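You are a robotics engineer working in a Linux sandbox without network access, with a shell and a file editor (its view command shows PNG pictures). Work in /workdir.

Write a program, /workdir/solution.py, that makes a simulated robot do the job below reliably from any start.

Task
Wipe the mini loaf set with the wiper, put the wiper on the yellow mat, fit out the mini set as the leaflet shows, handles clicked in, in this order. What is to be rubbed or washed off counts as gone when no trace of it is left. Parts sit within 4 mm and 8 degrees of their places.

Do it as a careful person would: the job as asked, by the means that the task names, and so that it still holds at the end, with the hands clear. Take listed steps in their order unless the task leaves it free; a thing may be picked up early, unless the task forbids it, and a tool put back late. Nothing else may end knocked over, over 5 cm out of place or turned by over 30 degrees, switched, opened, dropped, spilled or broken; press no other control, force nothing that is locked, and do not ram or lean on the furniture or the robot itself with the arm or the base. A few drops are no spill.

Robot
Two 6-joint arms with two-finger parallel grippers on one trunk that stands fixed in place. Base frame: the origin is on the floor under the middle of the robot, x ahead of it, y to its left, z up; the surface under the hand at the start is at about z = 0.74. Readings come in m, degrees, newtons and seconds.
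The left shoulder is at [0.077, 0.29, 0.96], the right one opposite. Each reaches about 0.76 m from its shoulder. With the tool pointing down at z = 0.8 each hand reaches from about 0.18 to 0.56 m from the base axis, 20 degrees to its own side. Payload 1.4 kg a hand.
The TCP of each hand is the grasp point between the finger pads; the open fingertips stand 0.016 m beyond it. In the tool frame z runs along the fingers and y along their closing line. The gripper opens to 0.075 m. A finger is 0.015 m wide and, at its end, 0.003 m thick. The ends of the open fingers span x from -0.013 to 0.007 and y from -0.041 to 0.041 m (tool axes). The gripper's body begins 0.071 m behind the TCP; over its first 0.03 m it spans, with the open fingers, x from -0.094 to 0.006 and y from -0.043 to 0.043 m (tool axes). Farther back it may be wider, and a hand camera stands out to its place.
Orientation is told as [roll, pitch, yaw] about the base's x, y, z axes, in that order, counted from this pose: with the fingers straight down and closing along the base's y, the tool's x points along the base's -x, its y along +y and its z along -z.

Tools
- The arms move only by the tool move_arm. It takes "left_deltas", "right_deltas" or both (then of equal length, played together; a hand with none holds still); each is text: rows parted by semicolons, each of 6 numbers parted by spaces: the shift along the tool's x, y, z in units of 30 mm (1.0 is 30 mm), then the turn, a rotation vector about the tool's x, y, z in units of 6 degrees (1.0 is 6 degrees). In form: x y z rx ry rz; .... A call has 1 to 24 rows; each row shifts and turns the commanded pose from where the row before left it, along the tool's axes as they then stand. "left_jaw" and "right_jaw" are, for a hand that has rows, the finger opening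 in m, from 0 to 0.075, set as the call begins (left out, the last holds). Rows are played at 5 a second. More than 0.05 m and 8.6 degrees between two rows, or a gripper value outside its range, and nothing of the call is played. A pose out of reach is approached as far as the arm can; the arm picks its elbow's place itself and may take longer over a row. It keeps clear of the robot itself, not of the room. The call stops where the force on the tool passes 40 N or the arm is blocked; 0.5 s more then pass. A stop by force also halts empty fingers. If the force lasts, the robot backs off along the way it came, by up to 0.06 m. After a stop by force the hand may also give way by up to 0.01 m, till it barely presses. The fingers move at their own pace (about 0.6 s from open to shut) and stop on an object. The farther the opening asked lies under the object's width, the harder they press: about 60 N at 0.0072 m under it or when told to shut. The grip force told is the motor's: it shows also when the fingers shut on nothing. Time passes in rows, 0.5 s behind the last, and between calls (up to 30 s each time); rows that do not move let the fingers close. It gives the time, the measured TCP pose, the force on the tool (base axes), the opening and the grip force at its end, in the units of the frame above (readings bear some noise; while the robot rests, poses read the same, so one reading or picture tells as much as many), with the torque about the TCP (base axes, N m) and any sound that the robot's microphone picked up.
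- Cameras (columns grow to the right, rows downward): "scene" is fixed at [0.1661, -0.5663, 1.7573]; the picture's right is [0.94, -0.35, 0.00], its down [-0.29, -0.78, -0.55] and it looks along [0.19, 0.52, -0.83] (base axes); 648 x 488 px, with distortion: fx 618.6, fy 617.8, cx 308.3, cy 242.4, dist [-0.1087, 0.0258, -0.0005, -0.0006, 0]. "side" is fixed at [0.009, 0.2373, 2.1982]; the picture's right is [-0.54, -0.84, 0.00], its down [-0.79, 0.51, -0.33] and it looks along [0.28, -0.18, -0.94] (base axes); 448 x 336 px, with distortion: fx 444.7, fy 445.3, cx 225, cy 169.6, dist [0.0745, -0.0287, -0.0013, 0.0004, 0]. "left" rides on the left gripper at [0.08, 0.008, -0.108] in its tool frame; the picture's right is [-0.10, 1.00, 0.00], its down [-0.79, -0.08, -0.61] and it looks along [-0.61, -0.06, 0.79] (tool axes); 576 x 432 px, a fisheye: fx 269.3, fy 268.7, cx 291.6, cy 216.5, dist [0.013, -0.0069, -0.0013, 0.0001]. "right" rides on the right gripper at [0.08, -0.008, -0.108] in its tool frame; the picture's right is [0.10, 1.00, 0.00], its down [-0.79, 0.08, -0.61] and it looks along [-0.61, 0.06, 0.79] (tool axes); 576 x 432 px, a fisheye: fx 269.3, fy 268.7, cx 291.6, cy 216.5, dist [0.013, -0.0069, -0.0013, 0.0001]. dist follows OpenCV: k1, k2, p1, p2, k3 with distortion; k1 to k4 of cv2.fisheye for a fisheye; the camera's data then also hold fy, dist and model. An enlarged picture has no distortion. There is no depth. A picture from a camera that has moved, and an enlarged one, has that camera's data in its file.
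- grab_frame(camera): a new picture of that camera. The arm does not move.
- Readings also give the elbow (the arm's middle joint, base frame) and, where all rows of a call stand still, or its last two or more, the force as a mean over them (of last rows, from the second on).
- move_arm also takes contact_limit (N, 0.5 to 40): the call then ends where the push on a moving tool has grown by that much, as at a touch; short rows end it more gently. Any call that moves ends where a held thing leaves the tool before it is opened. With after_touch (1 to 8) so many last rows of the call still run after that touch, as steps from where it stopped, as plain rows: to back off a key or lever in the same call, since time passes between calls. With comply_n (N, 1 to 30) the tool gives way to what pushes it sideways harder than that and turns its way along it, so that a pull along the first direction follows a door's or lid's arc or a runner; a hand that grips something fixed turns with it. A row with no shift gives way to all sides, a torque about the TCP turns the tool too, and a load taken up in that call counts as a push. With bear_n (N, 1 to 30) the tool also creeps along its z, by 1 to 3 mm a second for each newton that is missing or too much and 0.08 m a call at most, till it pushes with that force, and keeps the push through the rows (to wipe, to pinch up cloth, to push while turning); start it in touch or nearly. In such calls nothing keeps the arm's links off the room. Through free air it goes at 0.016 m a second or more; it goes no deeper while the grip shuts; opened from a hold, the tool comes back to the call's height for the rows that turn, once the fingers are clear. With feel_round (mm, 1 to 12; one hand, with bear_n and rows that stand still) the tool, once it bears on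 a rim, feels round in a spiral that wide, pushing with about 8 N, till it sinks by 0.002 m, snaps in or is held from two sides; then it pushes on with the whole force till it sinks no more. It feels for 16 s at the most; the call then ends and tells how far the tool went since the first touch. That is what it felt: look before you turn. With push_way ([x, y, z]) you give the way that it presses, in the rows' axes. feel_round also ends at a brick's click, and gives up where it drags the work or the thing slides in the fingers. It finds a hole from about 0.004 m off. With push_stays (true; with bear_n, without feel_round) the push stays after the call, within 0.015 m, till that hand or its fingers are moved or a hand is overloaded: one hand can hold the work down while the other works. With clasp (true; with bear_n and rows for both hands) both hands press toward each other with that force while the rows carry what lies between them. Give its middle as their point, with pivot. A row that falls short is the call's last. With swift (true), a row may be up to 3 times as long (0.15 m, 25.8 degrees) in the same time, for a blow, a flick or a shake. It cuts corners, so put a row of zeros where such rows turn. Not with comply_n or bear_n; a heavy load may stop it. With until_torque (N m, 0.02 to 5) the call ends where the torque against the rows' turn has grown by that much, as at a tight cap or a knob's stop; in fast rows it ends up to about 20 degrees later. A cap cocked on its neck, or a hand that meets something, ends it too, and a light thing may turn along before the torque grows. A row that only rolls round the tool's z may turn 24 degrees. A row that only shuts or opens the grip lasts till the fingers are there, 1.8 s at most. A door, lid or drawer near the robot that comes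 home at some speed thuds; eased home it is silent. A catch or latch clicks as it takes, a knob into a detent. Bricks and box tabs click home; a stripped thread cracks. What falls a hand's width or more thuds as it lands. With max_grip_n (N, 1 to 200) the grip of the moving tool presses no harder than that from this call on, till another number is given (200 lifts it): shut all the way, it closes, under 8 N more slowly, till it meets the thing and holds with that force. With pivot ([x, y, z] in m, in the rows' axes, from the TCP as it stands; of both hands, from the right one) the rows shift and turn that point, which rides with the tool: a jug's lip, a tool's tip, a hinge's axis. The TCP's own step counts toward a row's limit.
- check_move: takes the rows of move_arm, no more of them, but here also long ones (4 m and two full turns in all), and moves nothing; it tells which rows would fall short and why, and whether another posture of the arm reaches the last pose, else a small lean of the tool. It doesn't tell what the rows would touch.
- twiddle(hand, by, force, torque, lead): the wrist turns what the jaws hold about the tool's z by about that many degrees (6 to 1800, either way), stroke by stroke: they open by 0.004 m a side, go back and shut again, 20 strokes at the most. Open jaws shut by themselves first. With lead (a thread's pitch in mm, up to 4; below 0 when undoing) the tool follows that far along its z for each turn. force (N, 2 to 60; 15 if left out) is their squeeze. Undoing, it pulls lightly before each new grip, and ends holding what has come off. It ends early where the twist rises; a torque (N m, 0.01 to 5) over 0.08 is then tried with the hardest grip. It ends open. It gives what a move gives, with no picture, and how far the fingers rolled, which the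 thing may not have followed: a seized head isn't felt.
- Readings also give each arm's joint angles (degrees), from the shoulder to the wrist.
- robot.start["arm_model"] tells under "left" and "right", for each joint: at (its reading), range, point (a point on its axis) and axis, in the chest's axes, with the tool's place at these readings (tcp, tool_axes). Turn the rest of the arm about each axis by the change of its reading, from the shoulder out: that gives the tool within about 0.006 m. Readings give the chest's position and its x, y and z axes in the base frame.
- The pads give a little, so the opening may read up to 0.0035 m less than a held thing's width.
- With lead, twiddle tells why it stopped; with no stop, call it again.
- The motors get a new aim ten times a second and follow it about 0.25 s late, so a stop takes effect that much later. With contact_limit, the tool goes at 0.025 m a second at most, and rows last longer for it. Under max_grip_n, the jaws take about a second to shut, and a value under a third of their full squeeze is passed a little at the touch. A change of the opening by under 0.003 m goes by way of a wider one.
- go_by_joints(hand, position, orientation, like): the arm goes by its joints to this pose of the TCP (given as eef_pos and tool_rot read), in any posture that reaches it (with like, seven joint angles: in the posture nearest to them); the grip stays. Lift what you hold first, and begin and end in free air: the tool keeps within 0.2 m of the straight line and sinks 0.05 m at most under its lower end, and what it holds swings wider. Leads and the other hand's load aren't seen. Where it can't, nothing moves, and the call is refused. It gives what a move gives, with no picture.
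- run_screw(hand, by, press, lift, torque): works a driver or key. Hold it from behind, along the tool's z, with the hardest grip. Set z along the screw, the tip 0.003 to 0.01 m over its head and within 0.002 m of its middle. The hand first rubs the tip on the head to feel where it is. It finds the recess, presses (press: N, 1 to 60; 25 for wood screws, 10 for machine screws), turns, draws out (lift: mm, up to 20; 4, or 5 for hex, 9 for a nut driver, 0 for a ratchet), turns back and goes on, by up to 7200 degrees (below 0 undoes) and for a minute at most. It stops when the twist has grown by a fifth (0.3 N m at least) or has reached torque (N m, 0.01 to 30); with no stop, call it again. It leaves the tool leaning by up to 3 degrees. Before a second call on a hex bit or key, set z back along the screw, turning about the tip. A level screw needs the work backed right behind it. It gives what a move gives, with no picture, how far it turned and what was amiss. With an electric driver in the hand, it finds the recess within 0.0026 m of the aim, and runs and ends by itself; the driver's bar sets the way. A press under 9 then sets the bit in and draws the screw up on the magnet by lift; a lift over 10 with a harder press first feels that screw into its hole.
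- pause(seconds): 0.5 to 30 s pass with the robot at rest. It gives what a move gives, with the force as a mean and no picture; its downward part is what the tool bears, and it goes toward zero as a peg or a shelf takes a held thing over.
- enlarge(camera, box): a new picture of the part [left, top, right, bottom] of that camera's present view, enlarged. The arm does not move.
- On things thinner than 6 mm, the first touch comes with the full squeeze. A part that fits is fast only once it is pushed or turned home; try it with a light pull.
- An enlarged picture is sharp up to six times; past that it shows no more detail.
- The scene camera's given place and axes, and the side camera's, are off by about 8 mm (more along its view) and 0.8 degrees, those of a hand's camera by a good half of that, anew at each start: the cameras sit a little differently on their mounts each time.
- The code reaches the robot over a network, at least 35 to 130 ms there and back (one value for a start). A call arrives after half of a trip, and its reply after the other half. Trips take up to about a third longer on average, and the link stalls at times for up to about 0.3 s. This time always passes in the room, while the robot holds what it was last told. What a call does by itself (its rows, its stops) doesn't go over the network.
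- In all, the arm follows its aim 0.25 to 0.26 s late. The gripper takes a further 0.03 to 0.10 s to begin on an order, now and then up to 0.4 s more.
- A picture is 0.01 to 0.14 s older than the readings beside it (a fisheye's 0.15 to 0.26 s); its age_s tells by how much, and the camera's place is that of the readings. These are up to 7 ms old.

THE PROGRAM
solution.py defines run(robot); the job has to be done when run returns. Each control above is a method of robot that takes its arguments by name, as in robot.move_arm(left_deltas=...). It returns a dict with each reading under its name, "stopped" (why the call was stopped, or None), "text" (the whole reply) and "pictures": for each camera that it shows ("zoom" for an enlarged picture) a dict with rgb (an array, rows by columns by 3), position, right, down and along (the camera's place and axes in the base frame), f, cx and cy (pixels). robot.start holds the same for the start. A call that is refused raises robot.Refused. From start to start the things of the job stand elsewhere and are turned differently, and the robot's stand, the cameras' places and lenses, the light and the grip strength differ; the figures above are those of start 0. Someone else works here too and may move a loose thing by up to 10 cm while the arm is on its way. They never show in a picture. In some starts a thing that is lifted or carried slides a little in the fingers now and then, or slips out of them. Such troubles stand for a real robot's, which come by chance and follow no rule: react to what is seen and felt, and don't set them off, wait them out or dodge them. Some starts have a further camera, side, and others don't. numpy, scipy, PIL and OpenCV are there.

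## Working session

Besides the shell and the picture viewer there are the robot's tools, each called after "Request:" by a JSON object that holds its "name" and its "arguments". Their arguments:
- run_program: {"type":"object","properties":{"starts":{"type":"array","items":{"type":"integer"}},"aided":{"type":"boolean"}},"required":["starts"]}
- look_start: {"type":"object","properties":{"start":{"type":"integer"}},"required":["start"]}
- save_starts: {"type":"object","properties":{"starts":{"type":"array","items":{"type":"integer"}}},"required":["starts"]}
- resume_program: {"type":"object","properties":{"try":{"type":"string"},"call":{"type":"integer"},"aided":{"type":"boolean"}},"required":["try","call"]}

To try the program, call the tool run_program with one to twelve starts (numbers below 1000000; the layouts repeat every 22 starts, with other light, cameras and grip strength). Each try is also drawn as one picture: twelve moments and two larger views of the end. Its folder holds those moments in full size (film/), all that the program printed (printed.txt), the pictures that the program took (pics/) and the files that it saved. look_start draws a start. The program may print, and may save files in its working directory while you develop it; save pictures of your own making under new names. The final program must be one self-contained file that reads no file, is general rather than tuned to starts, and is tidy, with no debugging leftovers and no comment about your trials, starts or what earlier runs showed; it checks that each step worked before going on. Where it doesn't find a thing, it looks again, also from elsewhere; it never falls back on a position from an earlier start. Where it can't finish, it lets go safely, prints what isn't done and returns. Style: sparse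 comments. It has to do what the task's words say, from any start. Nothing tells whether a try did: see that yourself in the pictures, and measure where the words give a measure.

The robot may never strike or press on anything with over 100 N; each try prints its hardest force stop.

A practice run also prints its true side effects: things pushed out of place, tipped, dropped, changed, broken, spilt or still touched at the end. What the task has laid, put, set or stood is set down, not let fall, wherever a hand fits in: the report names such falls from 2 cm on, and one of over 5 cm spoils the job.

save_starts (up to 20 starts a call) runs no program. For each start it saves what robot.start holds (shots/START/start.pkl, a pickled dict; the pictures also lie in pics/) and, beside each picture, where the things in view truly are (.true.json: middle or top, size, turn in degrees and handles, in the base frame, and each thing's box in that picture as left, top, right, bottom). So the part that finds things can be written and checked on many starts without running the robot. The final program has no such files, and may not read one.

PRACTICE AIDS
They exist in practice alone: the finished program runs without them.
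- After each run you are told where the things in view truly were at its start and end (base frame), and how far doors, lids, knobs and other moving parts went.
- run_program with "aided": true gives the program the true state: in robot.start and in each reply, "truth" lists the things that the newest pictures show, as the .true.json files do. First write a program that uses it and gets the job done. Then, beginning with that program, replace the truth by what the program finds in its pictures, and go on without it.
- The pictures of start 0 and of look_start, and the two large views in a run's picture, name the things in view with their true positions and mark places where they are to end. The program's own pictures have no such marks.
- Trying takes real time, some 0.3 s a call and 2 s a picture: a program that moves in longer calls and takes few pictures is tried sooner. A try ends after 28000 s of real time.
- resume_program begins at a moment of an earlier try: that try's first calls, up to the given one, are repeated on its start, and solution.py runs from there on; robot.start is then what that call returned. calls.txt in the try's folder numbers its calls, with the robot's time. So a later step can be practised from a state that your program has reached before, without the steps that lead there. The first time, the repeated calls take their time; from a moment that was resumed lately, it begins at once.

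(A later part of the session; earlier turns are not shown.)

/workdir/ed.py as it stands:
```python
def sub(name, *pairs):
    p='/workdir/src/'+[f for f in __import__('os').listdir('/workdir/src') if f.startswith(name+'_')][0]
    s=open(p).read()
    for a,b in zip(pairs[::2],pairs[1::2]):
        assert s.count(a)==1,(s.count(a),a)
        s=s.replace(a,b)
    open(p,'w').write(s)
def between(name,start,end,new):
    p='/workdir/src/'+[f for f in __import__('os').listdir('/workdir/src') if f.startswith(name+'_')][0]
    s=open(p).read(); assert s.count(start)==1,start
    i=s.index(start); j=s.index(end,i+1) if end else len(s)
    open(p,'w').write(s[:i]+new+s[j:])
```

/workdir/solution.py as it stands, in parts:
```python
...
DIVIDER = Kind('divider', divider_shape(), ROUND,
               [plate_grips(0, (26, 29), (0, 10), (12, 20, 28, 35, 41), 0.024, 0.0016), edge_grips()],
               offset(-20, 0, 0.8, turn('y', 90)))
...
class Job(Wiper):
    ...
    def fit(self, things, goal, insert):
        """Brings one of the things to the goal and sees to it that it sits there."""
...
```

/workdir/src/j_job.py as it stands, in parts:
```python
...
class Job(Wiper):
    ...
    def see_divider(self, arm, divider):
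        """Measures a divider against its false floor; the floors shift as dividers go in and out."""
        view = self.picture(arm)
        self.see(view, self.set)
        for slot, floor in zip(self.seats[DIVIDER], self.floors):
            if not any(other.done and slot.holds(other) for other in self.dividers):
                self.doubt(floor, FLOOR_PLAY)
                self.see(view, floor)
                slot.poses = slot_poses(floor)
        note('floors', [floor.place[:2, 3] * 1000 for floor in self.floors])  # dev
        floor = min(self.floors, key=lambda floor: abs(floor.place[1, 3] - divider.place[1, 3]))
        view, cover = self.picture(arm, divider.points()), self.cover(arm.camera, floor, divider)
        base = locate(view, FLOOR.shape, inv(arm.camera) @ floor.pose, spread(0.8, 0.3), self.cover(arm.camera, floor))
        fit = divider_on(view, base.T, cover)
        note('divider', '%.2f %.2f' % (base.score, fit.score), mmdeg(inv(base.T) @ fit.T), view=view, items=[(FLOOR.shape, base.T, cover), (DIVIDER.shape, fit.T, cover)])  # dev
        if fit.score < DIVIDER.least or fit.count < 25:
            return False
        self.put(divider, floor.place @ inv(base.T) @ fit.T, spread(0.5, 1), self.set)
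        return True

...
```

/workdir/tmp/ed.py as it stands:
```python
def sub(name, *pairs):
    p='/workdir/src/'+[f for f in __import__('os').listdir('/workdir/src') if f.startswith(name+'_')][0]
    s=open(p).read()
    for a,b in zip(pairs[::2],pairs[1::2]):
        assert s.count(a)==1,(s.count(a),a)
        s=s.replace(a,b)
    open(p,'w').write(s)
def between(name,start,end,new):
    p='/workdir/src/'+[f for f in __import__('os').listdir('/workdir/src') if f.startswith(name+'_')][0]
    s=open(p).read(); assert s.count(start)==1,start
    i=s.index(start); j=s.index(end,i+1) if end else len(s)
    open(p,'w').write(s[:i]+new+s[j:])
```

Request:
{"name": "run_program", "arguments": {"starts": [126,117,108,121], "aided": true}}

```text
start 126: the program ran to its end; ended at 348 s after 224 calls; force stops 0; side effects: none; picture: runs/044_start126/film.png
truly, at the start (base frame, m): wiper middle [0.384, -0.266, 0.751]; mini loaf set middle [0.54, 0.01, 0.772], turned -90.0 degrees; yellow mat top [0.385, -0.268, 0.744], turned -90.0 degrees; pierced false floor middle [0.343, 0.129, 0.752], turned -80.0 degrees; tin divider middle [0.522, -0.224, 0.764], turned -90.0 degrees; mini sliding lid middle [0.327, 0.301, 0.755], turned -180.0 degrees; pierced false floor middle [0.355, 0.01, 0.752], turned -89.0 degrees; tin divider middle [0.56, -0.224, 0.764], turned -90.0 degrees; mini sliding lid middle [0.447, 0.289, 0.755], turned -170.0 degrees; pierced false floor middle [0.345, -0.103, 0.752], turned -85.0 degrees; tin divider middle [0.598, -0.224, 0.764], turned -90.0 degrees; mini sliding lid middle [0.653, 0.297, 0.755], turned 79.0 degrees; carrying handle middle [0.56, -0.294, 0.778], turned -90.0 degrees; carrying handle middle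 [0.56, -0.336, 0.778], turned -90.0 degrees; five-hole plate middle [0.385, -0.485, 0.748], turned -65.0 degrees; red spacer middle [0.325, -0.615, 0.752], turned 180.0 degrees
truly, at the end (base frame, m): wiper middle [0.384, -0.266, 0.751]; mini loaf set middle [0.54, 0.009, 0.772], turned -90.0 degrees; yellow mat top [0.385, -0.268, 0.744], turned -90.0 degrees; pierced false floor middle [0.539, -0.088, 0.76], turned -90.0 degrees; tin divider middle [0.519, 0.107, 0.767], turned -91.0 degrees; mini sliding lid middle [0.327, 0.301, 0.755], turned -180.0 degrees; pierced false floor middle [0.539, 0.009, 0.76], turned -90.0 degrees; tin divider middle [0.56, -0.224, 0.764], turned -90.0 degrees; mini sliding lid middle [0.447, 0.289, 0.755], turned -170.0 degrees; pierced false floor middle [0.54, 0.106, 0.76], turned -90.0 degrees; tin divider middle [0.598, -0.224, 0.764], turned -90.0 degrees; mini sliding lid middle [0.653, 0.297, 0.755], turned 79.0 degrees; carrying handle middle [0.56, -0.294, 0.778], turned -90.0 degrees; carrying handle middle [0.56, -0.336, 0.778], turned -90.0 degrees; red spacer middle [0.325, -0.615, 0.752], turned 180.0 degrees; five-hole plate middle [0.385, -0.485, 0.748], turned -65.0 degrees
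END <function run.<locals>.<lambda> at 0x7f8fa7d8a520>

start 117: the program ran to its end; ended at 505 s after 369 calls; force stops 0; side effects: none; picture: runs/044_start117/film.png
truly, at the start (base frame, m): wiper middle [0.384, -0.216, 0.751]; mini loaf set middle [0.54, 0.06, 0.772], turned -90.0 degrees; yellow mat top [0.385, -0.218, 0.744], turned -90.0 degrees; pierced false floor middle [0.338, 0.139, 0.752], turned 95.0 degrees; tin divider middle [0.522, -0.174, 0.764], turned -90.0 degrees; mini sliding lid middle [0.325, 0.337, 0.755], turned 174.0 degrees; pierced false floor middle [0.35, 0.053, 0.752], turned -95.0 degrees; tin divider middle [0.56, -0.174, 0.764], turned -90.0 degrees; mini sliding lid middle [0.451, 0.324, 0.755], turned -172.0 degrees; pierced false floor middle [0.349, -0.036, 0.752], turned -90.0 degrees; tin divider middle [0.598, -0.174, 0.764], turned -90.0 degrees; mini sliding lid middle [0.588, 0.353, 0.755], turned -179.0 degrees; carrying handle middle [0.56, -0.244, 0.778], turned -90.0 degrees; carrying handle middle [0.56, -0.286, 0.778], turned -90.0 degrees; red spacer middle [0.325, -0.565, 0.752], turned 180.0 degrees; five-hole plate middle [0.385, -0.435, 0.748], turned -65.0 degrees
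truly, at the end (base frame, m): wiper middle [0.384, -0.216, 0.751]; mini loaf set middle [0.54, 0.06, 0.772], turned -90.0 degrees; yellow mat top [0.385, -0.218, 0.744], turned -90.0 degrees; pierced false floor middle [0.541, 0.157, 0.76], turned 90.0 degrees; tin divider middle [0.541, 0.157, 0.775], turned -90.0 degrees; mini sliding lid middle [0.325, 0.337, 0.755], turned 174.0 degrees; pierced false floor middle [0.539, 0.059, 0.76], turned -90.0 degrees; tin divider middle [0.539, 0.059, 0.775], turned -90.0 degrees; mini sliding lid middle [0.451, 0.324, 0.755], turned -172.0 degrees; pierced false floor middle [0.539, -0.039, 0.76], turned -90.0 degrees; tin divider middle [0.518, -0.038, 0.767], turned -90.0 degrees; mini sliding lid middle [0.588, 0.353, 0.755], turned -179.0 degrees; carrying handle middle [0.56, -0.244, 0.778], turned -90.0 degrees; carrying handle middle [0.56, -0.286, 0.778], turned -90.0 degrees; red spacer middle [0.325, -0.565, 0.752], turned 180.0 degrees; short silver post middle [0.37, -0.625, 0.771], turned 180.0 degrees
END <function run.<locals>.<lambda> at 0x7fa893992520>

start 108: the program ran to its end; ended at 446 s after 278 calls; force stops 0; side effects: none; picture: runs/044_start108/film.png
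truly, at the start (base frame, m): wiper middle [0.384, -0.316, 0.751]; mini loaf set middle [0.54, -0.04, 0.772], turned -90.0 degrees; yellow mat top [0.385, -0.318, 0.744], turned -90.0 degrees; pierced false floor middle [0.339, 0.084, 0.752], turned -87.0 degrees; tin divider middle [0.522, -0.274, 0.764], turned -90.0 degrees; mini sliding lid middle [0.327, 0.221, 0.755], turned -175.0 degrees; pierced false floor middle [0.354, -0.025, 0.752], turned -88.0 degrees; tin divider middle [0.56, -0.274, 0.764], turned -90.0 degrees; mini sliding lid middle [0.487, 0.222, 0.755], turned -175.0 degrees; pierced false floor middle [0.396, -0.158, 0.754], turned 18.0 degrees; tin divider middle [0.598, -0.274, 0.764], turned -90.0 degrees; mini sliding lid middle [0.657, 0.273, 0.755], turned 70.0 degrees; carrying handle middle [0.56, -0.344, 0.778], turned -90.0 degrees; carrying handle middle [0.56, -0.386, 0.778], turned -90.0 degrees; five-hole plate middle [0.385, -0.535, 0.748], turned -65.0 degrees; red spacer middle [0.325, -0.665, 0.752], turned 180.0 degrees
truly, at the end (base frame, m): wiper middle [0.384, -0.316, 0.751]; mini loaf set middle [0.539, -0.04, 0.772], turned -90.0 degrees; yellow mat top [0.385, -0.318, 0.744], turned -90.0 degrees; pierced false floor middle [0.539, -0.137, 0.76], turned -90.0 degrees; tin divider middle [0.537, 0.06, 0.775], turned -90.0 degrees; mini sliding lid middle [0.327, 0.221, 0.755], turned -175.0 degrees; pierced false floor middle [0.537, 0.06, 0.76], turned -90.0 degrees; tin divider middle [0.52, -0.04, 0.767], turned -90.0 degrees; mini sliding lid middle [0.487, 0.222, 0.755], turned -175.0 degrees; pierced false floor middle [0.542, -0.04, 0.76], turned 90.0 degrees; tin divider middle [0.598, -0.274, 0.764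], turned -90.0 degrees; mini sliding lid middle [0.657, 0.273, 0.755], turned 70.0 degrees; carrying handle middle [0.56, -0.344, 0.778], turned -90.0 degrees; carrying handle middle [0.56, -0.386, 0.778], turned -90.0 degrees; red spacer middle [0.325, -0.665, 0.752], turned 180.0 degrees; five-hole plate middle [0.385, -0.535, 0.748], turned -65.0 degrees
END <function run.<locals>.<lambda> at 0x7fafe356e520>

start 121: the program ran to its end; ended at 307 s after 206 calls; force stops 0; side effects: none; picture: runs/044_start121/film.png
truly, at the start (base frame, m): wiper middle [0.384, -0.116, 0.751]; mini loaf set middle [0.54, 0.16, 0.772], turned -90.0 degrees; yellow mat top [0.385, -0.118, 0.744], turned -90.0 degrees; pierced false floor middle [0.367, 0.255, 0.752], turned -92.0 degrees; tin divider middle [0.522, -0.074, 0.764], turned -90.0 degrees; mini sliding lid middle [0.316, 0.433, 0.755], turned 178.0 degrees; pierced false floor middle [0.329, 0.161, 0.752], turned 98.0 degrees; tin divider middle [0.56, -0.074, 0.764], turned -90.0 degrees; mini sliding lid middle [0.462, 0.421, 0.755], turned 178.0 degrees; pierced false floor middle [0.357, 0.044, 0.752], turned -90.0 degrees; tin divider middle [0.598, -0.074, 0.764], turned -90.0 degrees; mini sliding lid middle [0.578, 0.446, 0.755], turned 178.0 degrees; carrying handle middle [0.56, -0.144, 0.778], turned -90.0 degrees; carrying handle middle [0.56, -0.186, 0.778], turned -90.0 degrees; red spacer middle [0.325, -0.465, 0.752], turned 180.0 degrees; short silver post middle [0.37, -0.525, 0.771], turned 180.0 degrees
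truly, at the end (base frame, m): wiper middle [0.384, -0.116, 0.751]; mini loaf set middle [0.54, 0.16, 0.772], turned -90.0 degrees; yellow mat top [0.385, -0.118, 0.744], turned -90.0 degrees; pierced false floor middle [0.539, 0.061, 0.76], turned -90.0 degrees; tin divider middle [0.517, 0.257, 0.767], turned -91.0 degrees; mini sliding lid middle [0.316, 0.433, 0.755], turned 178.0 degrees; pierced false floor middle [0.539, 0.158, 0.76], turned 90.0 degrees; tin divider middle [0.56, -0.074, 0.764], turned -90.0 degrees; mini sliding lid middle [0.462, 0.421, 0.755], turned 178.0 degrees; pierced false floor middle [0.54, 0.256, 0.76], turned -90.0 degrees; tin divider middle [0.598, -0.074, 0.764], turned -90.0 degrees; mini sliding lid middle [0.578, 0.446, 0.755], turned 178.0 degrees; carrying handle middle [0.56, -0.144, 0.778], turned -90.0 degrees; carrying handle middle [0.56, -0.186, 0.778], turned -90.0 degrees; red spacer middle [0.325, -0.465, 0.752], turned 180.0 degrees; short silver post middle [0.37, -0.525, 0.771], turned 180.0 degrees
END <function run.<locals>.<lambda> at 0x7fab36d2e520>
```

```bash
cd /workdir; cp old/final_042.py solution.py; for d in runs/044_*; do echo "== $d"; grep -E "SABOTAGE|TRUTH|divider on|s divider |floors \[|SITS divider|ROUTE divider|FAILED|RECOVERED|SLIPPED|Error|File" $d/log.txt | sed "s/array//g; s/'//g" | cut -c1-200; done
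```

```text
== runs/044_start108
117 177s ROUTE divider right [6.8, 8.0, 16.9] direct from [ 520.17 -272.19  743.92] -1 tip [ 0.  0. 26.] dir [ 0.    0.66 -0.75] slant 0 3 to [-1.38 98.34 13.5 ] 0
125 190s SABOTAGE 0 6.0
139 206s press divider 5.800000000000001 0.0 [1.08 0.23 4.64] [0.7 1.1 0. ]
140 207s press divider -2 0.0 [2.23 2.68 0.54] [-6.8 -3.5  1.8]
148 223s floors [([-1.61, 99.31]), ([2.53, 0.11]), ([ -0.99, -97.91])]
149 223s divider on [0.   0.81] [0.15 (0.20), -0.06 (0.40), -0.26 (0.23)]
149 223s divider 0.53 0.20 [-1.25 -0.59  6.09 -0.27  9.06 -0.3 ] [v149_76]
154 238s floors [([-1.96, 99.41]), ([2.52, 0.08]), ([ -0.96, -97.92])]
155 238s divider on [0.97 0.96] [-0.16 (0.18), -0.61 (0.25), 0.09 (0.19)]
155 238s divider 0.65 0.19 [ 7.93  0.91  5.87 -0.16 -8.35  0.21] [v155_79]
155 238s TRUTH [(divider, -274, 560, 764, 0), (divider, -274, 598, 764, 0), (divider, 58, 550, 768, 51), (e floor, -137, 539, 760, 0), (e floor, -40, 542, 760, 0), (e floor, 59, 538, 760, 0), (oaf set
183 307s RECOVERED divider None [536.39  62.42   0.89   1.83  -5.45   1.  ]
183 307s ROUTE divider left [1.9] direct from [536.39  62.42 740.89] 1 tip [ 0.  0. 26.] dir [ 0.   -0.57 -0.82] slant 0 0 to [-1.96 99.41 13.5 ] 0
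205 334s press divider 5.800000000000001 0.0 [-1.3  -0.84  6.13] [-1.7  0.2  0.6]
206 334s press divider -2 0.0 [-0.05 -1.03 -0.49] [-4.5  0.4  2. ]
212 342s floors [([-2.5 , 99.53]), ([1.97, 0.43]), ([ -1.01, -97.96])]
213 342s divider on [0.   0.86] [0.78 (0.74), -0.13 (0.67), -0.09 (0.71)]
213 342s divider 0.61 0.74 [ 0.31 -0.28  5.99  0.14 -0.11 -0.09] [v213_102]
213 342s TRUTH [(divider, -274, 560, 764, 0), (divider, -274, 598, 764, 0), (divider, 60, 537, 775, 0), (e floor, -137, 539, 760, 0), (e floor, -40, 541, 760, 0), (e floor, 60, 537, 760, 0), (oaf set,
213 342s SITS divider [ 0.32 -0.29  0.8   0.19 -0.07 -0.09]
216 350s ROUTE divider right [3.9, 9.9] direct from [ 558.38 -267.47  743.87] 0 tip [ 0.  0. 26.] dir [ 0.    0.57 -0.82] slant 3 3 to [ 1.97  0.43 13.5 ] 0
225 363s SABOTAGE 1 -6.0
238 377s press divider 5.800000000000001 0.0 [-1.03 -0.73  3.31] [-5.4 -1.5 -0.2]
239 378s press divider -2 0.0 [ 0.25 -0.12  2.12] [ 1.8 -0.1  3.2]
245 385s floors [([-2.49, 99.48]), ([ 1.99, -0.  ]), ([ -1.16, -96.96])]
246 385s divider on [0.95 0.99] [-0.08 (0.21), -0.57 (0.33), 0.13 (0.19)]
246 385s divider 0.56 0.19 [ 5.56 -0.03  6.1  -0.02  2.22  0.36] [v246_116]
249 389s floors [([-2.46, 99.49]), ([1.43, 0.14]), ([ -0.91, -97.03])]
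250 389s divider on [0.96 0.98] [-0.15 (0.20), -0.49 (0.31), 0.15 (0.21)]
250 389s divider 0.69 0.21 [ 6.71  0.58  5.95  0.45 -4.54  0.36] [v250_119]
250 389s TRUTH [(divider, -274, 598, 764, 0), (divider, -40, 520, 767, 55), (divider, 60, 537, 775, 0), (e floor, -137, 539, 760, 0), (e floor, -40, 542, 760, 0), (e floor, 60, 537, 760, 0), (oaf set,
276 441s RECOVERED divider None [ 551.24 -267.74   32.11   -0.4    53.89   -0.47]
  File "solution.py", line 2386, in staged
  File "solution.py", line 2386, in <lambda>
  File "solution.py", line 2433, in missing
  File "solution.py", line 2178, in fit_dividers
  File "solution.py", line 2166, in fit_all
  File "solution.py", line 2160, in fit
276 441s FAILED <function missing at 0x7fafd44940e0> Stuck(a divider does not go to its place)
278 446s TRUTH end [(divider, -274, 598, 764, 0), (divider, -40, 520, 767, 55), (divider, 60, 537, 775, 0), (e floor, -137, 539, 760, 0), (e floor, -40, 542, 760, 0), (e floor, 60, 537, 760, 0), (oaf 
== runs/044_start117
117 171s ROUTE divider right [9.9, 10.1, 14.5] stand from [ 514.95 -175.33  743.94] -1 tip [ 0.  0. 26.] dir [ 0.    0.57 -0.82] slant 0 0 to [ -0.59 -98.95  13.5 ] 0
139 197s press divider 5.800000000000001 0.0 [-0.63 -0.49  5.18] [ 3.1  0.6 -0.3]
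140 198s press divider -2 0.0 [-0.    0.14  0.28] [-6.3 -1.7  1.2]
146 205s floors [([ 0.47, 97.56]), ([ 0.19, -0.33]), ([ -0.84, -99.58])]
147 205s divider on [0.02 0.96] [0.85 (0.78), -0.15 (0.55), 0.06 (0.71)]
147 205s divider 0.68 0.78 [ 0.27  0.56  6.01 -0.   -0.02  0.09] [v147_79]
147 205s TRUTH [(divider, -174, 560, 764, 0), (divider, -174, 598, 764, 0), (divider, -39, 539, 775, 0), (e floor, -40, 539, 760, 0), (e floor, 60, 540, 760, 0), (e floor, 157, 540, 760, 0), (oaf set,
147 205s ROUTE divider left [2.7] direct from [532.06 -40.96 754.38] 0 tip [ 0.  0. 26.] dir [ 0.   -0.66 -0.75] slant 3 0 to [ 0.47 97.56 13.5 ] 0
159 226s SABOTAGE 0 -6.0
173 240s press divider 5.800000000000001 0.0 [ 1.72 -1.88 18.  ] [-0.1  1.9  6.7]
181 247s press divider 5.800000000000001 0.0 [-0.95  1.06  5.71] [0.2 0.6 0.7]
182 248s press divider -2 0.0 [-0.34  1.91  0.97] [-3.5  0.3  2.7]
188 255s floors [([ 0.22, 97.55]), ([0.12, 0.4 ]), ([ -0.85, -99.52])]
189 255s divider on [0.76 0.02] [-0.16 (0.65), 0.45 (0.81), -0.32 (0.20)]
189 255s divider 0.51 0.81 [-6.25 -0.47  5.93 -0.42 -0.01  0.43] [v189_94]
189 255s TRUTH [(divider, -174, 560, 764, 0), (divider, -174, 598, 764, 0), (divider, 157, 534, 775, 0), (e floor, -40, 538, 760, 0), (e floor, 60, 540, 760, 0), (e floor, 157, 540, 760, 0), (oaf set,
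189 255s ROUTE divider left [0.3] direct from [527.35 155.16 753.8 ] 0 tip [ 0.  0. 26.] dir [ 0.   -0.47 -0.88] slant 0 0 to [ 0.2 97.6 13.5] 0
209 275s press divider 5.800000000000001 0.0 [0.58 0.51 5.65] [ 2.6 -0.3 -0.3]
210 276s press divider -2 0.0 [0.7  0.97 1.23] [-3.4  0.3  2.3]
216 282s floors [([ 1.59, 97.52]), ([0.36, 0.97]), ([ -0.84, -99.52])]
217 282s divider on [0.01 0.96] [0.87 (0.82), -0.14 (0.47), 0.02 (0.68)]
217 282s divider 0.56 0.82 [ 0.03  0.99  6.43 -0.05 -0.03 -0.22] [v217_107]
217 282s TRUTH [(divider, -174, 560, 764, 0), (divider, -174, 598, 764, 0), (divider, 157, 541, 775, 0), (e floor, -40, 538, 760, 0), (e floor, 60, 540, 760, 0), (e floor, 157, 541, 760, 0), (oaf set,
217 282s SITS divider [ 0.01  0.93  1.07  0.15 -0.17 -0.22]
221 291s ROUTE divider right [4.4, 8.2] direct from [ 552.46 -175.88  743.92] 0 tip [ 0.  0. 26.] dir [ 0.    0.66 -0.75] slant 0 3 to [ 0.36  0.97 13.5 ] 0
229 303s SABOTAGE 1 6.0
242 317s press divider 5.800000000000001 0.0 [ 0.36 -0.28  6.35] [-1.3 -1.2  0.9]
243 318s press divider -2 0.0 [-0.28 -0.28  0.43] [-0.1 -1.   3.2]
251 334s floors [([ 1.61, 97.47]), ([0.68, 0.16]), ([ -0.58, -99.24])]
252 334s divider on [0.92 0.98] [0.16 (0.59), -0.19 (0.28), 0.65 (0.78)]
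252 334s divider 0.47 0.78 [ 8.38 -0.48  6.5  -0.07 -9.06 -0.03] [v252_121]
252 334s TRUTH [(divider, -174, 598, 764, 0), (divider, 60, 545, 775, 9), (divider, 158, 541, 775, 0), (e floor, -39, 538, 760, 0), (e floor, 60, 540, 760, 0), (e floor, 157, 541, 760, 0), (oaf set, 6
252 334s ROUTE divider left [0.9] direct from [542.05  57.93 754.81] 0 tip [ 0.  0. 26.] dir [ 0.   -0.57 -0.82] slant 0 0 to [ 0.67  0.18 13.5 ] 0
275 361s press divider 5.800000000000001 0.0 [ 0.64 -2.89 15.86] [3.9 0.8 4. ]
283 368s press divider 5.800000000000001 0.0 [-1.23 -0.15  5.75] [ 0.2 -0.4  0.5]
284 369s press divider -2 0.0 [-1.21 -0.22  2.36] [0.6 0.7 2.4]
290 376s floors [([ 1.56, 97.52]), ([-0.88, -0.51]), ([ -1.93, -99.19])]
291 376s divider on [0.04 0.94] [0.86 (0.81), -0.03 (0.66), 0.05 (0.70)]
291 376s divider 0.68 0.81 [-0.26 -0.45  6.09 -0.11 -0.06 -0.28] [v291_135]
291 376s TRUTH [(divider, -174, 598, 764, 0), (divider, 59, 539, 775, 0), (divider, 158, 541, 775, 0), (e floor, -39, 538, 760, 0), (e floor, 59, 539, 760, 0), (e floor, 157, 541, 760, 0), (oaf set, 6
291 376s SITS divider [-0.19 -0.47  0.98 -0.   -0.04 -0.28]
295 384s ROUTE divider right [5.4] direct from [ 590.04 -176.01  743.92] 0 tip [ 0.  0. 26.] dir [ 0.    0.57 -0.82] slant 6 0 to [ -1.93 -99.19  13.5 ] 0
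306 398s SABOTAGE 2 -6.0
320 412s press divider 5.800000000000001 0.0 [ 0.7   1.84 16.82] [3.9 0.8 5.1]
328 420s press divider 5.800000000000001 0.0 [1.09 0.07 8.15] [0.9 0.9 0.7]
329 421s press divider -2 0.0 [1.39 0.53 0.36] [ 4.   1.3 -0.4]
335 427s floors [([ 1.56, 97.52]), ([-0.84, -0.51]), ([ -0.93, -99.45])]
336 427s divider on [0.96 0.99] [-0.11 (0.19), -0.56 (0.29), 0.04 (0.24)]
336 427s divider 0.55 0.24 [ 4.95 -0.4   6.27 -1.08  5.45  0.13] [v336_150]
339 434s floors [([ 1.56, 97.52]), ([-0.84, -0.51]), ([ -0.44, -99.31])]
340 434s divider on [0.95 0.99] [-0.09 (0.22), -0.51 (0.38), 0.18 (0.23)]
340 434s divider 0.59 0.23 [ 5.56 -0.28  6.09  0.52  0.16 -0.75] [v340_153]
340 434s TRUTH [(divider, -38, 518, 767, 55), (divider, 59, 539, 775, 0), (divider, 157, 541, 775, 0), (e floor, -39, 539, 760, 0), (e floor, 59, 539, 760, 0), (e floor, 157, 541, 760, 0), (oaf set, 6
367 500s RECOVERED divider None [ 580.38 -133.87   15.25   77.05   76.    -64.37]
  File "solution.py", line 2386, in staged
  File "solution.py", line 2386, in <lambda>
  File "solution.py", line 2433, in missing
  File "solution.py", line 2178, in fit_dividers
  File "solution.py", line 2166, in fit_all
  File "solution.py", line 2160, in fit
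367 500s FAILED <function missing at 0x7fa884a9c0e0> Stuck(a divider does not go to its place)
369 505s TRUTH end [(divider, -38, 518, 767, 55), (divider, 59, 539, 775, 0), (divider, 157, 541, 775, 0), (e floor, -39, 539, 760, 0), (e floor, 59, 539, 760, 0), (e floor, 157, 541, 760, 0), (oaf se
== runs/044_start121
114 171s ROUTE divider left [6.0, 14.7, 20.8] direct from [521.8  -75.08 743.87] -1 tip [ 0.  0. 26.] dir [ 0.   -0.66 -0.75] slant 3 3 to [-0.84 98.16 13.5 ] 0
122 184s SABOTAGE 0 -6.0
135 199s press divider 5.800000000000001 0.0 [ 1.58  0.09 18.61] [-0.8  1.3  4.6]
142 206s press divider 5.800000000000001 0.0 [ 1.2  -2.59 19.  ] [2.  1.9 6.4]
150 214s press divider 5.800000000000001 0.0 [ 2.5  -0.31 18.83] [-1.7  1.   7.2]
158 221s press divider 5.800000000000001 0.0 [-1.64 -0.33  5.8 ] [-1.4  0.7  1. ]
159 222s press divider -2 0.0 [-0.16  0.12  2.28] [3.3 1.9 1.9]
165 229s floors [([-0.21, 96.98]), ([-1.2 , -0.91]), ([ -0.08, -98.86])]
166 229s divider on [0.99 1.  ] [-0.27 (0.28), -0.49 (0.32), 0.07 (0.10)]
166 229s divider 0.45 0.10 [ 4.99 -0.06  6.13  0.11  0.8  -1.17] [v166_85]
169 234s floors [([-0.04, 96.99]), ([-1.3, -0.9]), ([ -0.36, -98.62])]
170 234s divider on [0.98 0.99] [-0.20 (0.27), -0.49 (0.36), 0.10 (0.19)]
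170 234s divider 0.58 0.19 [ 7.74  1.06  6.31 -0.44 -6.46 -0.61] [v170_90]
170 234s TRUTH [(divider, -74, 560, 764, 0), (divider, -74, 598, 764, 0), (divider, 257, 517, 767, 55), (e floor, 61, 539, 760, 0), (e floor, 158, 539, 760, 0), (e floor, 256, 540, 760, 0), (oaf set, 
204 302s RECOVERED divider None [502.58 266.42  29.82  -3.86  83.82 -10.72]
  File "solution.py", line 2386, in staged
  File "solution.py", line 2386, in <lambda>
  File "solution.py", line 2433, in missing
  File "solution.py", line 2178, in fit_dividers
  File "solution.py", line 2166, in fit_all
  File "solution.py", line 2160, in fit
204 302s FAILED <function missing at 0x7fab27c580e0> Stuck(a divider does not go to its place)
206 307s TRUTH end [(divider, -74, 560, 764, 0), (divider, -74, 598, 764, 0), (divider, 257, 517, 767, 55), (e floor, 61, 539, 760, 0), (e floor, 158, 539, 760, 0), (e floor, 256, 540, 760, 0), (oaf s
== runs/044_start126
121 189s ROUTE divider right [10.5, 11.6, 17.3] stand from [ 528.05 -218.68  743.95] 0 tip [ 0.  0. 26.] dir [ 0.    0.66 -0.75] slant 0 3 to [-0.36  0.32 13.5 ] 0
143 217s press divider 5.800000000000001 0.0 [1.12 0.25 8.72] [-0.2  0.1  0.8]
144 218s press divider -2 0.0 [1.24 0.81 1.54] [-0.2  0.3  1.4]
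152 235s floors [([-0.65, 96.36]), ([ 1.82, -0.03]), ([  0.32, -97.67])]
153 235s divider on [0.01 0.85] [0.59 (0.61), -0.00 (0.48), -0.42 (0.24)]
153 235s divider 0.61 0.61 [ 1.23 -1.22  6.07  0.29 -5.56  0.16] [v153_79]
153 235s TRUTH [(divider, -224, 560, 764, 0), (divider, -224, 598, 764, 0), (divider, 9, 540, 775, 5), (e floor, -88, 539, 760, 0), (e floor, 10, 541, 760, 0), (e floor, 107, 538, 760, 0), (oaf set, 1
153 235s ROUTE divider left [1.6] direct from [547.48  13.69 754.05] 0 tip [ 0.  0. 26.] dir [ 0.   -0.57 -0.82] slant 0 0 to [-0.52 96.34 13.5 ] 0
161 248s SABOTAGE 0 -6.0
174 262s press divider 5.800000000000001 0.0 [-0.48  1.5   5.97] [0.9 0.4 0.9]
175 263s press divider -2 0.0 [-0.76  0.94  0.26] [-3.   1.3  3.1]
181 270s floors [([ 0.53, 96.56]), ([-0.19,  0.37]), ([  0.31, -97.64])]
182 270s divider on [0.98 0.98] [-0.10 (0.28), -0.45 (0.36), 0.14 (0.18)]
182 270s divider 0.57 0.18 [ 6.11 -0.89  6.06  0.13 -0.94 -1.34] [v182_92]
185 275s floors [([ 0.05, 96.23]), ([-0.58,  0.26]), ([  0.06, -97.56])]
186 275s divider on [0.92 0.99] [-0.16 (0.20), -0.54 (0.32), 0.10 (0.17)]
186 275s divider 0.66 0.17 [ 5.32  0.72  5.94 -0.16  2.04 -0.3 ] [v186_97]
186 275s TRUTH [(divider, -224, 560, 764, 0), (divider, -224, 598, 764, 0), (divider, 107, 519, 767, 54), (e floor, -88, 539, 760, 0), (e floor, 9, 539, 760, 0), (e floor, 106, 540, 760, 0), (oaf set,
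222 342s RECOVERED divider None [ 518.66  129.1    22.15 -127.17  -12.29  124.29]
  File "solution.py", line 2386, in staged
  File "solution.py", line 2386, in <lambda>
  File "solution.py", line 2433, in missing
  File "solution.py", line 2178, in fit_dividers
  File "solution.py", line 2166, in fit_all
  File "solution.py", line 2160, in fit
222 342s FAILED <function missing at 0x7f8f98f000e0> Stuck(a divider does not go to its place)
224 348s TRUTH end [(divider, -224, 560, 764, 0), (divider, -224, 598, 764, 0), (divider, 107, 519, 767, 54), (e floor, -88, 539, 760, 0), (e floor, 9, 539, 760, 0), (e floor, 106, 540, 760, 0), (oaf 
```

```bash
cd /workdir; ./py - <<'E'
from ed import *
sub('j','if fit.score < DIVIDER.least or fit.count < 25:','if fit.score < 0.45 or fit.count < 25:')
E
./mk final; cp solution.py old/final_045.py; rm -rf src_run045; cp -r src src_run045; diff old/final_042.py solution.py; grep -n "note(\|# dev\|open(\|pickle\|checkpoint" solution.py; python3 -m pyflakes solution.py 2>&1 | head
```

```text
2189 solution.py
1893a1894
> FLOOR_PLAY = spread([1.6, 1.2, 0], [0, 0, 0.7])
1904a1906,1922
> def slot_poses(floor):
>     return both_ways(flat(*floor.place[:2, 3], yaw_of(floor.place), FLOOR_Z * MM))
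> 
> 
> def divider_on(view, floor, cover):
>     """Fits a divider in the slot of a floor, or beside it, whichever agrees best with the cheeks that show."""
>     cheek, fits = Shape(), []
>     cheek.line((4.5, -20, 23.8), (4.5, 20, 23.8), 'cheek', n=14)
>     shown = np.array([refine(view, cheek, T, T, spread(0.15, 0.1), cover).score for T in both_ways(floor)])
>     for x, pivot, favour in ((0, 9, 0.1), (-5.5, SLOT_DEPTH, 0), (5.5, SLOT_DEPTH, 0)):
>         guess, cov = floor @ offset(x, 0, 6), carried(spread([0.5, 1, 0.3], [0.4, 4, 1.2]), offset(z=pivot))
>         fit = locate(view, DIVIDER.shape, guess, cov, np.r_[cover, apply(floor, FLOOR.shape.faces)])
>         bare = [1 - hidden(apply(T, cheek.P), apply(guess, DIVIDER.shape.faces)).mean() for T in both_ways(floor)]
>         fits.append((fit.score + favour - 0.012 * fit.off ** 2 - 0.4 * np.abs(shown - bare).sum(), fit))
>     return max(fits, key=lambda pair: pair[0])[1]
> 
> 
1978a1997,2020
>     def see_divider(self, arm, divider):
>         """Measures a divider against its false floor; the floors shift as dividers go in and out."""
>         view = self.picture(arm)
>         self.see(view, self.set)
>         for slot, floor in zip(self.seats[DIVIDER], self.floors):
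>             if not any(other.done and slot.holds(other) for other in self.dividers):
>                 self.doubt(floor, FLOOR_PLAY)
>                 self.see(view, floor)
>                 slot.poses = slot_poses(floor)
>         floor = min(self.floors, key=lambda floor: abs(floor.place[1, 3] - divider.place[1, 3]))
>         view, cover = self.picture(arm, divider.points()), self.cover(arm.camera, floor, divider)
>         base = locate(view, FLOOR.shape, inv(arm.camera) @ floor.pose, spread(0.8, 0.3), self.cover(arm.camera, floor))
>         fit = divider_on(view, base.T, cover)
>         if fit.score < 0.45 or fit.count < 25:
>             return False
>         self.put(divider, floor.place @ inv(base.T) @ fit.T, spread(0.5, 1), self.set)
>         return True
> 
>     def inspect(self, arm, thing):
>         if thing.kind is not DIVIDER or thing.holder is not self.set:
>             super().inspect(arm, thing)
>         elif not any(self.see_divider(other, thing) for other in self.overlooks(thing.points(), 2, thing)):
>             raise Astray(thing)
> 
2091,2093c2133,2134
<         floors = sorted((floor.place for floor in self.floors), key=lambda T: -T[1, 3])
<         slots = [Place(self.set, both_ways(flat(*T[:2, 3], yaw_of(T), FLOOR_Z * MM)), rises(0, 22, 53), SLANTS, SLOT_DEPTH, 10)
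<                  for T in floors]
---
>         self.floors.sort(key=lambda floor: -floor.place[1, 3])
>         slots = [Place(self.set, slot_poses(floor), rises(0, 22, 53), SLANTS, SLOT_DEPTH, 10) for floor in self.floors]
python3.13: No module named pyflakes
```

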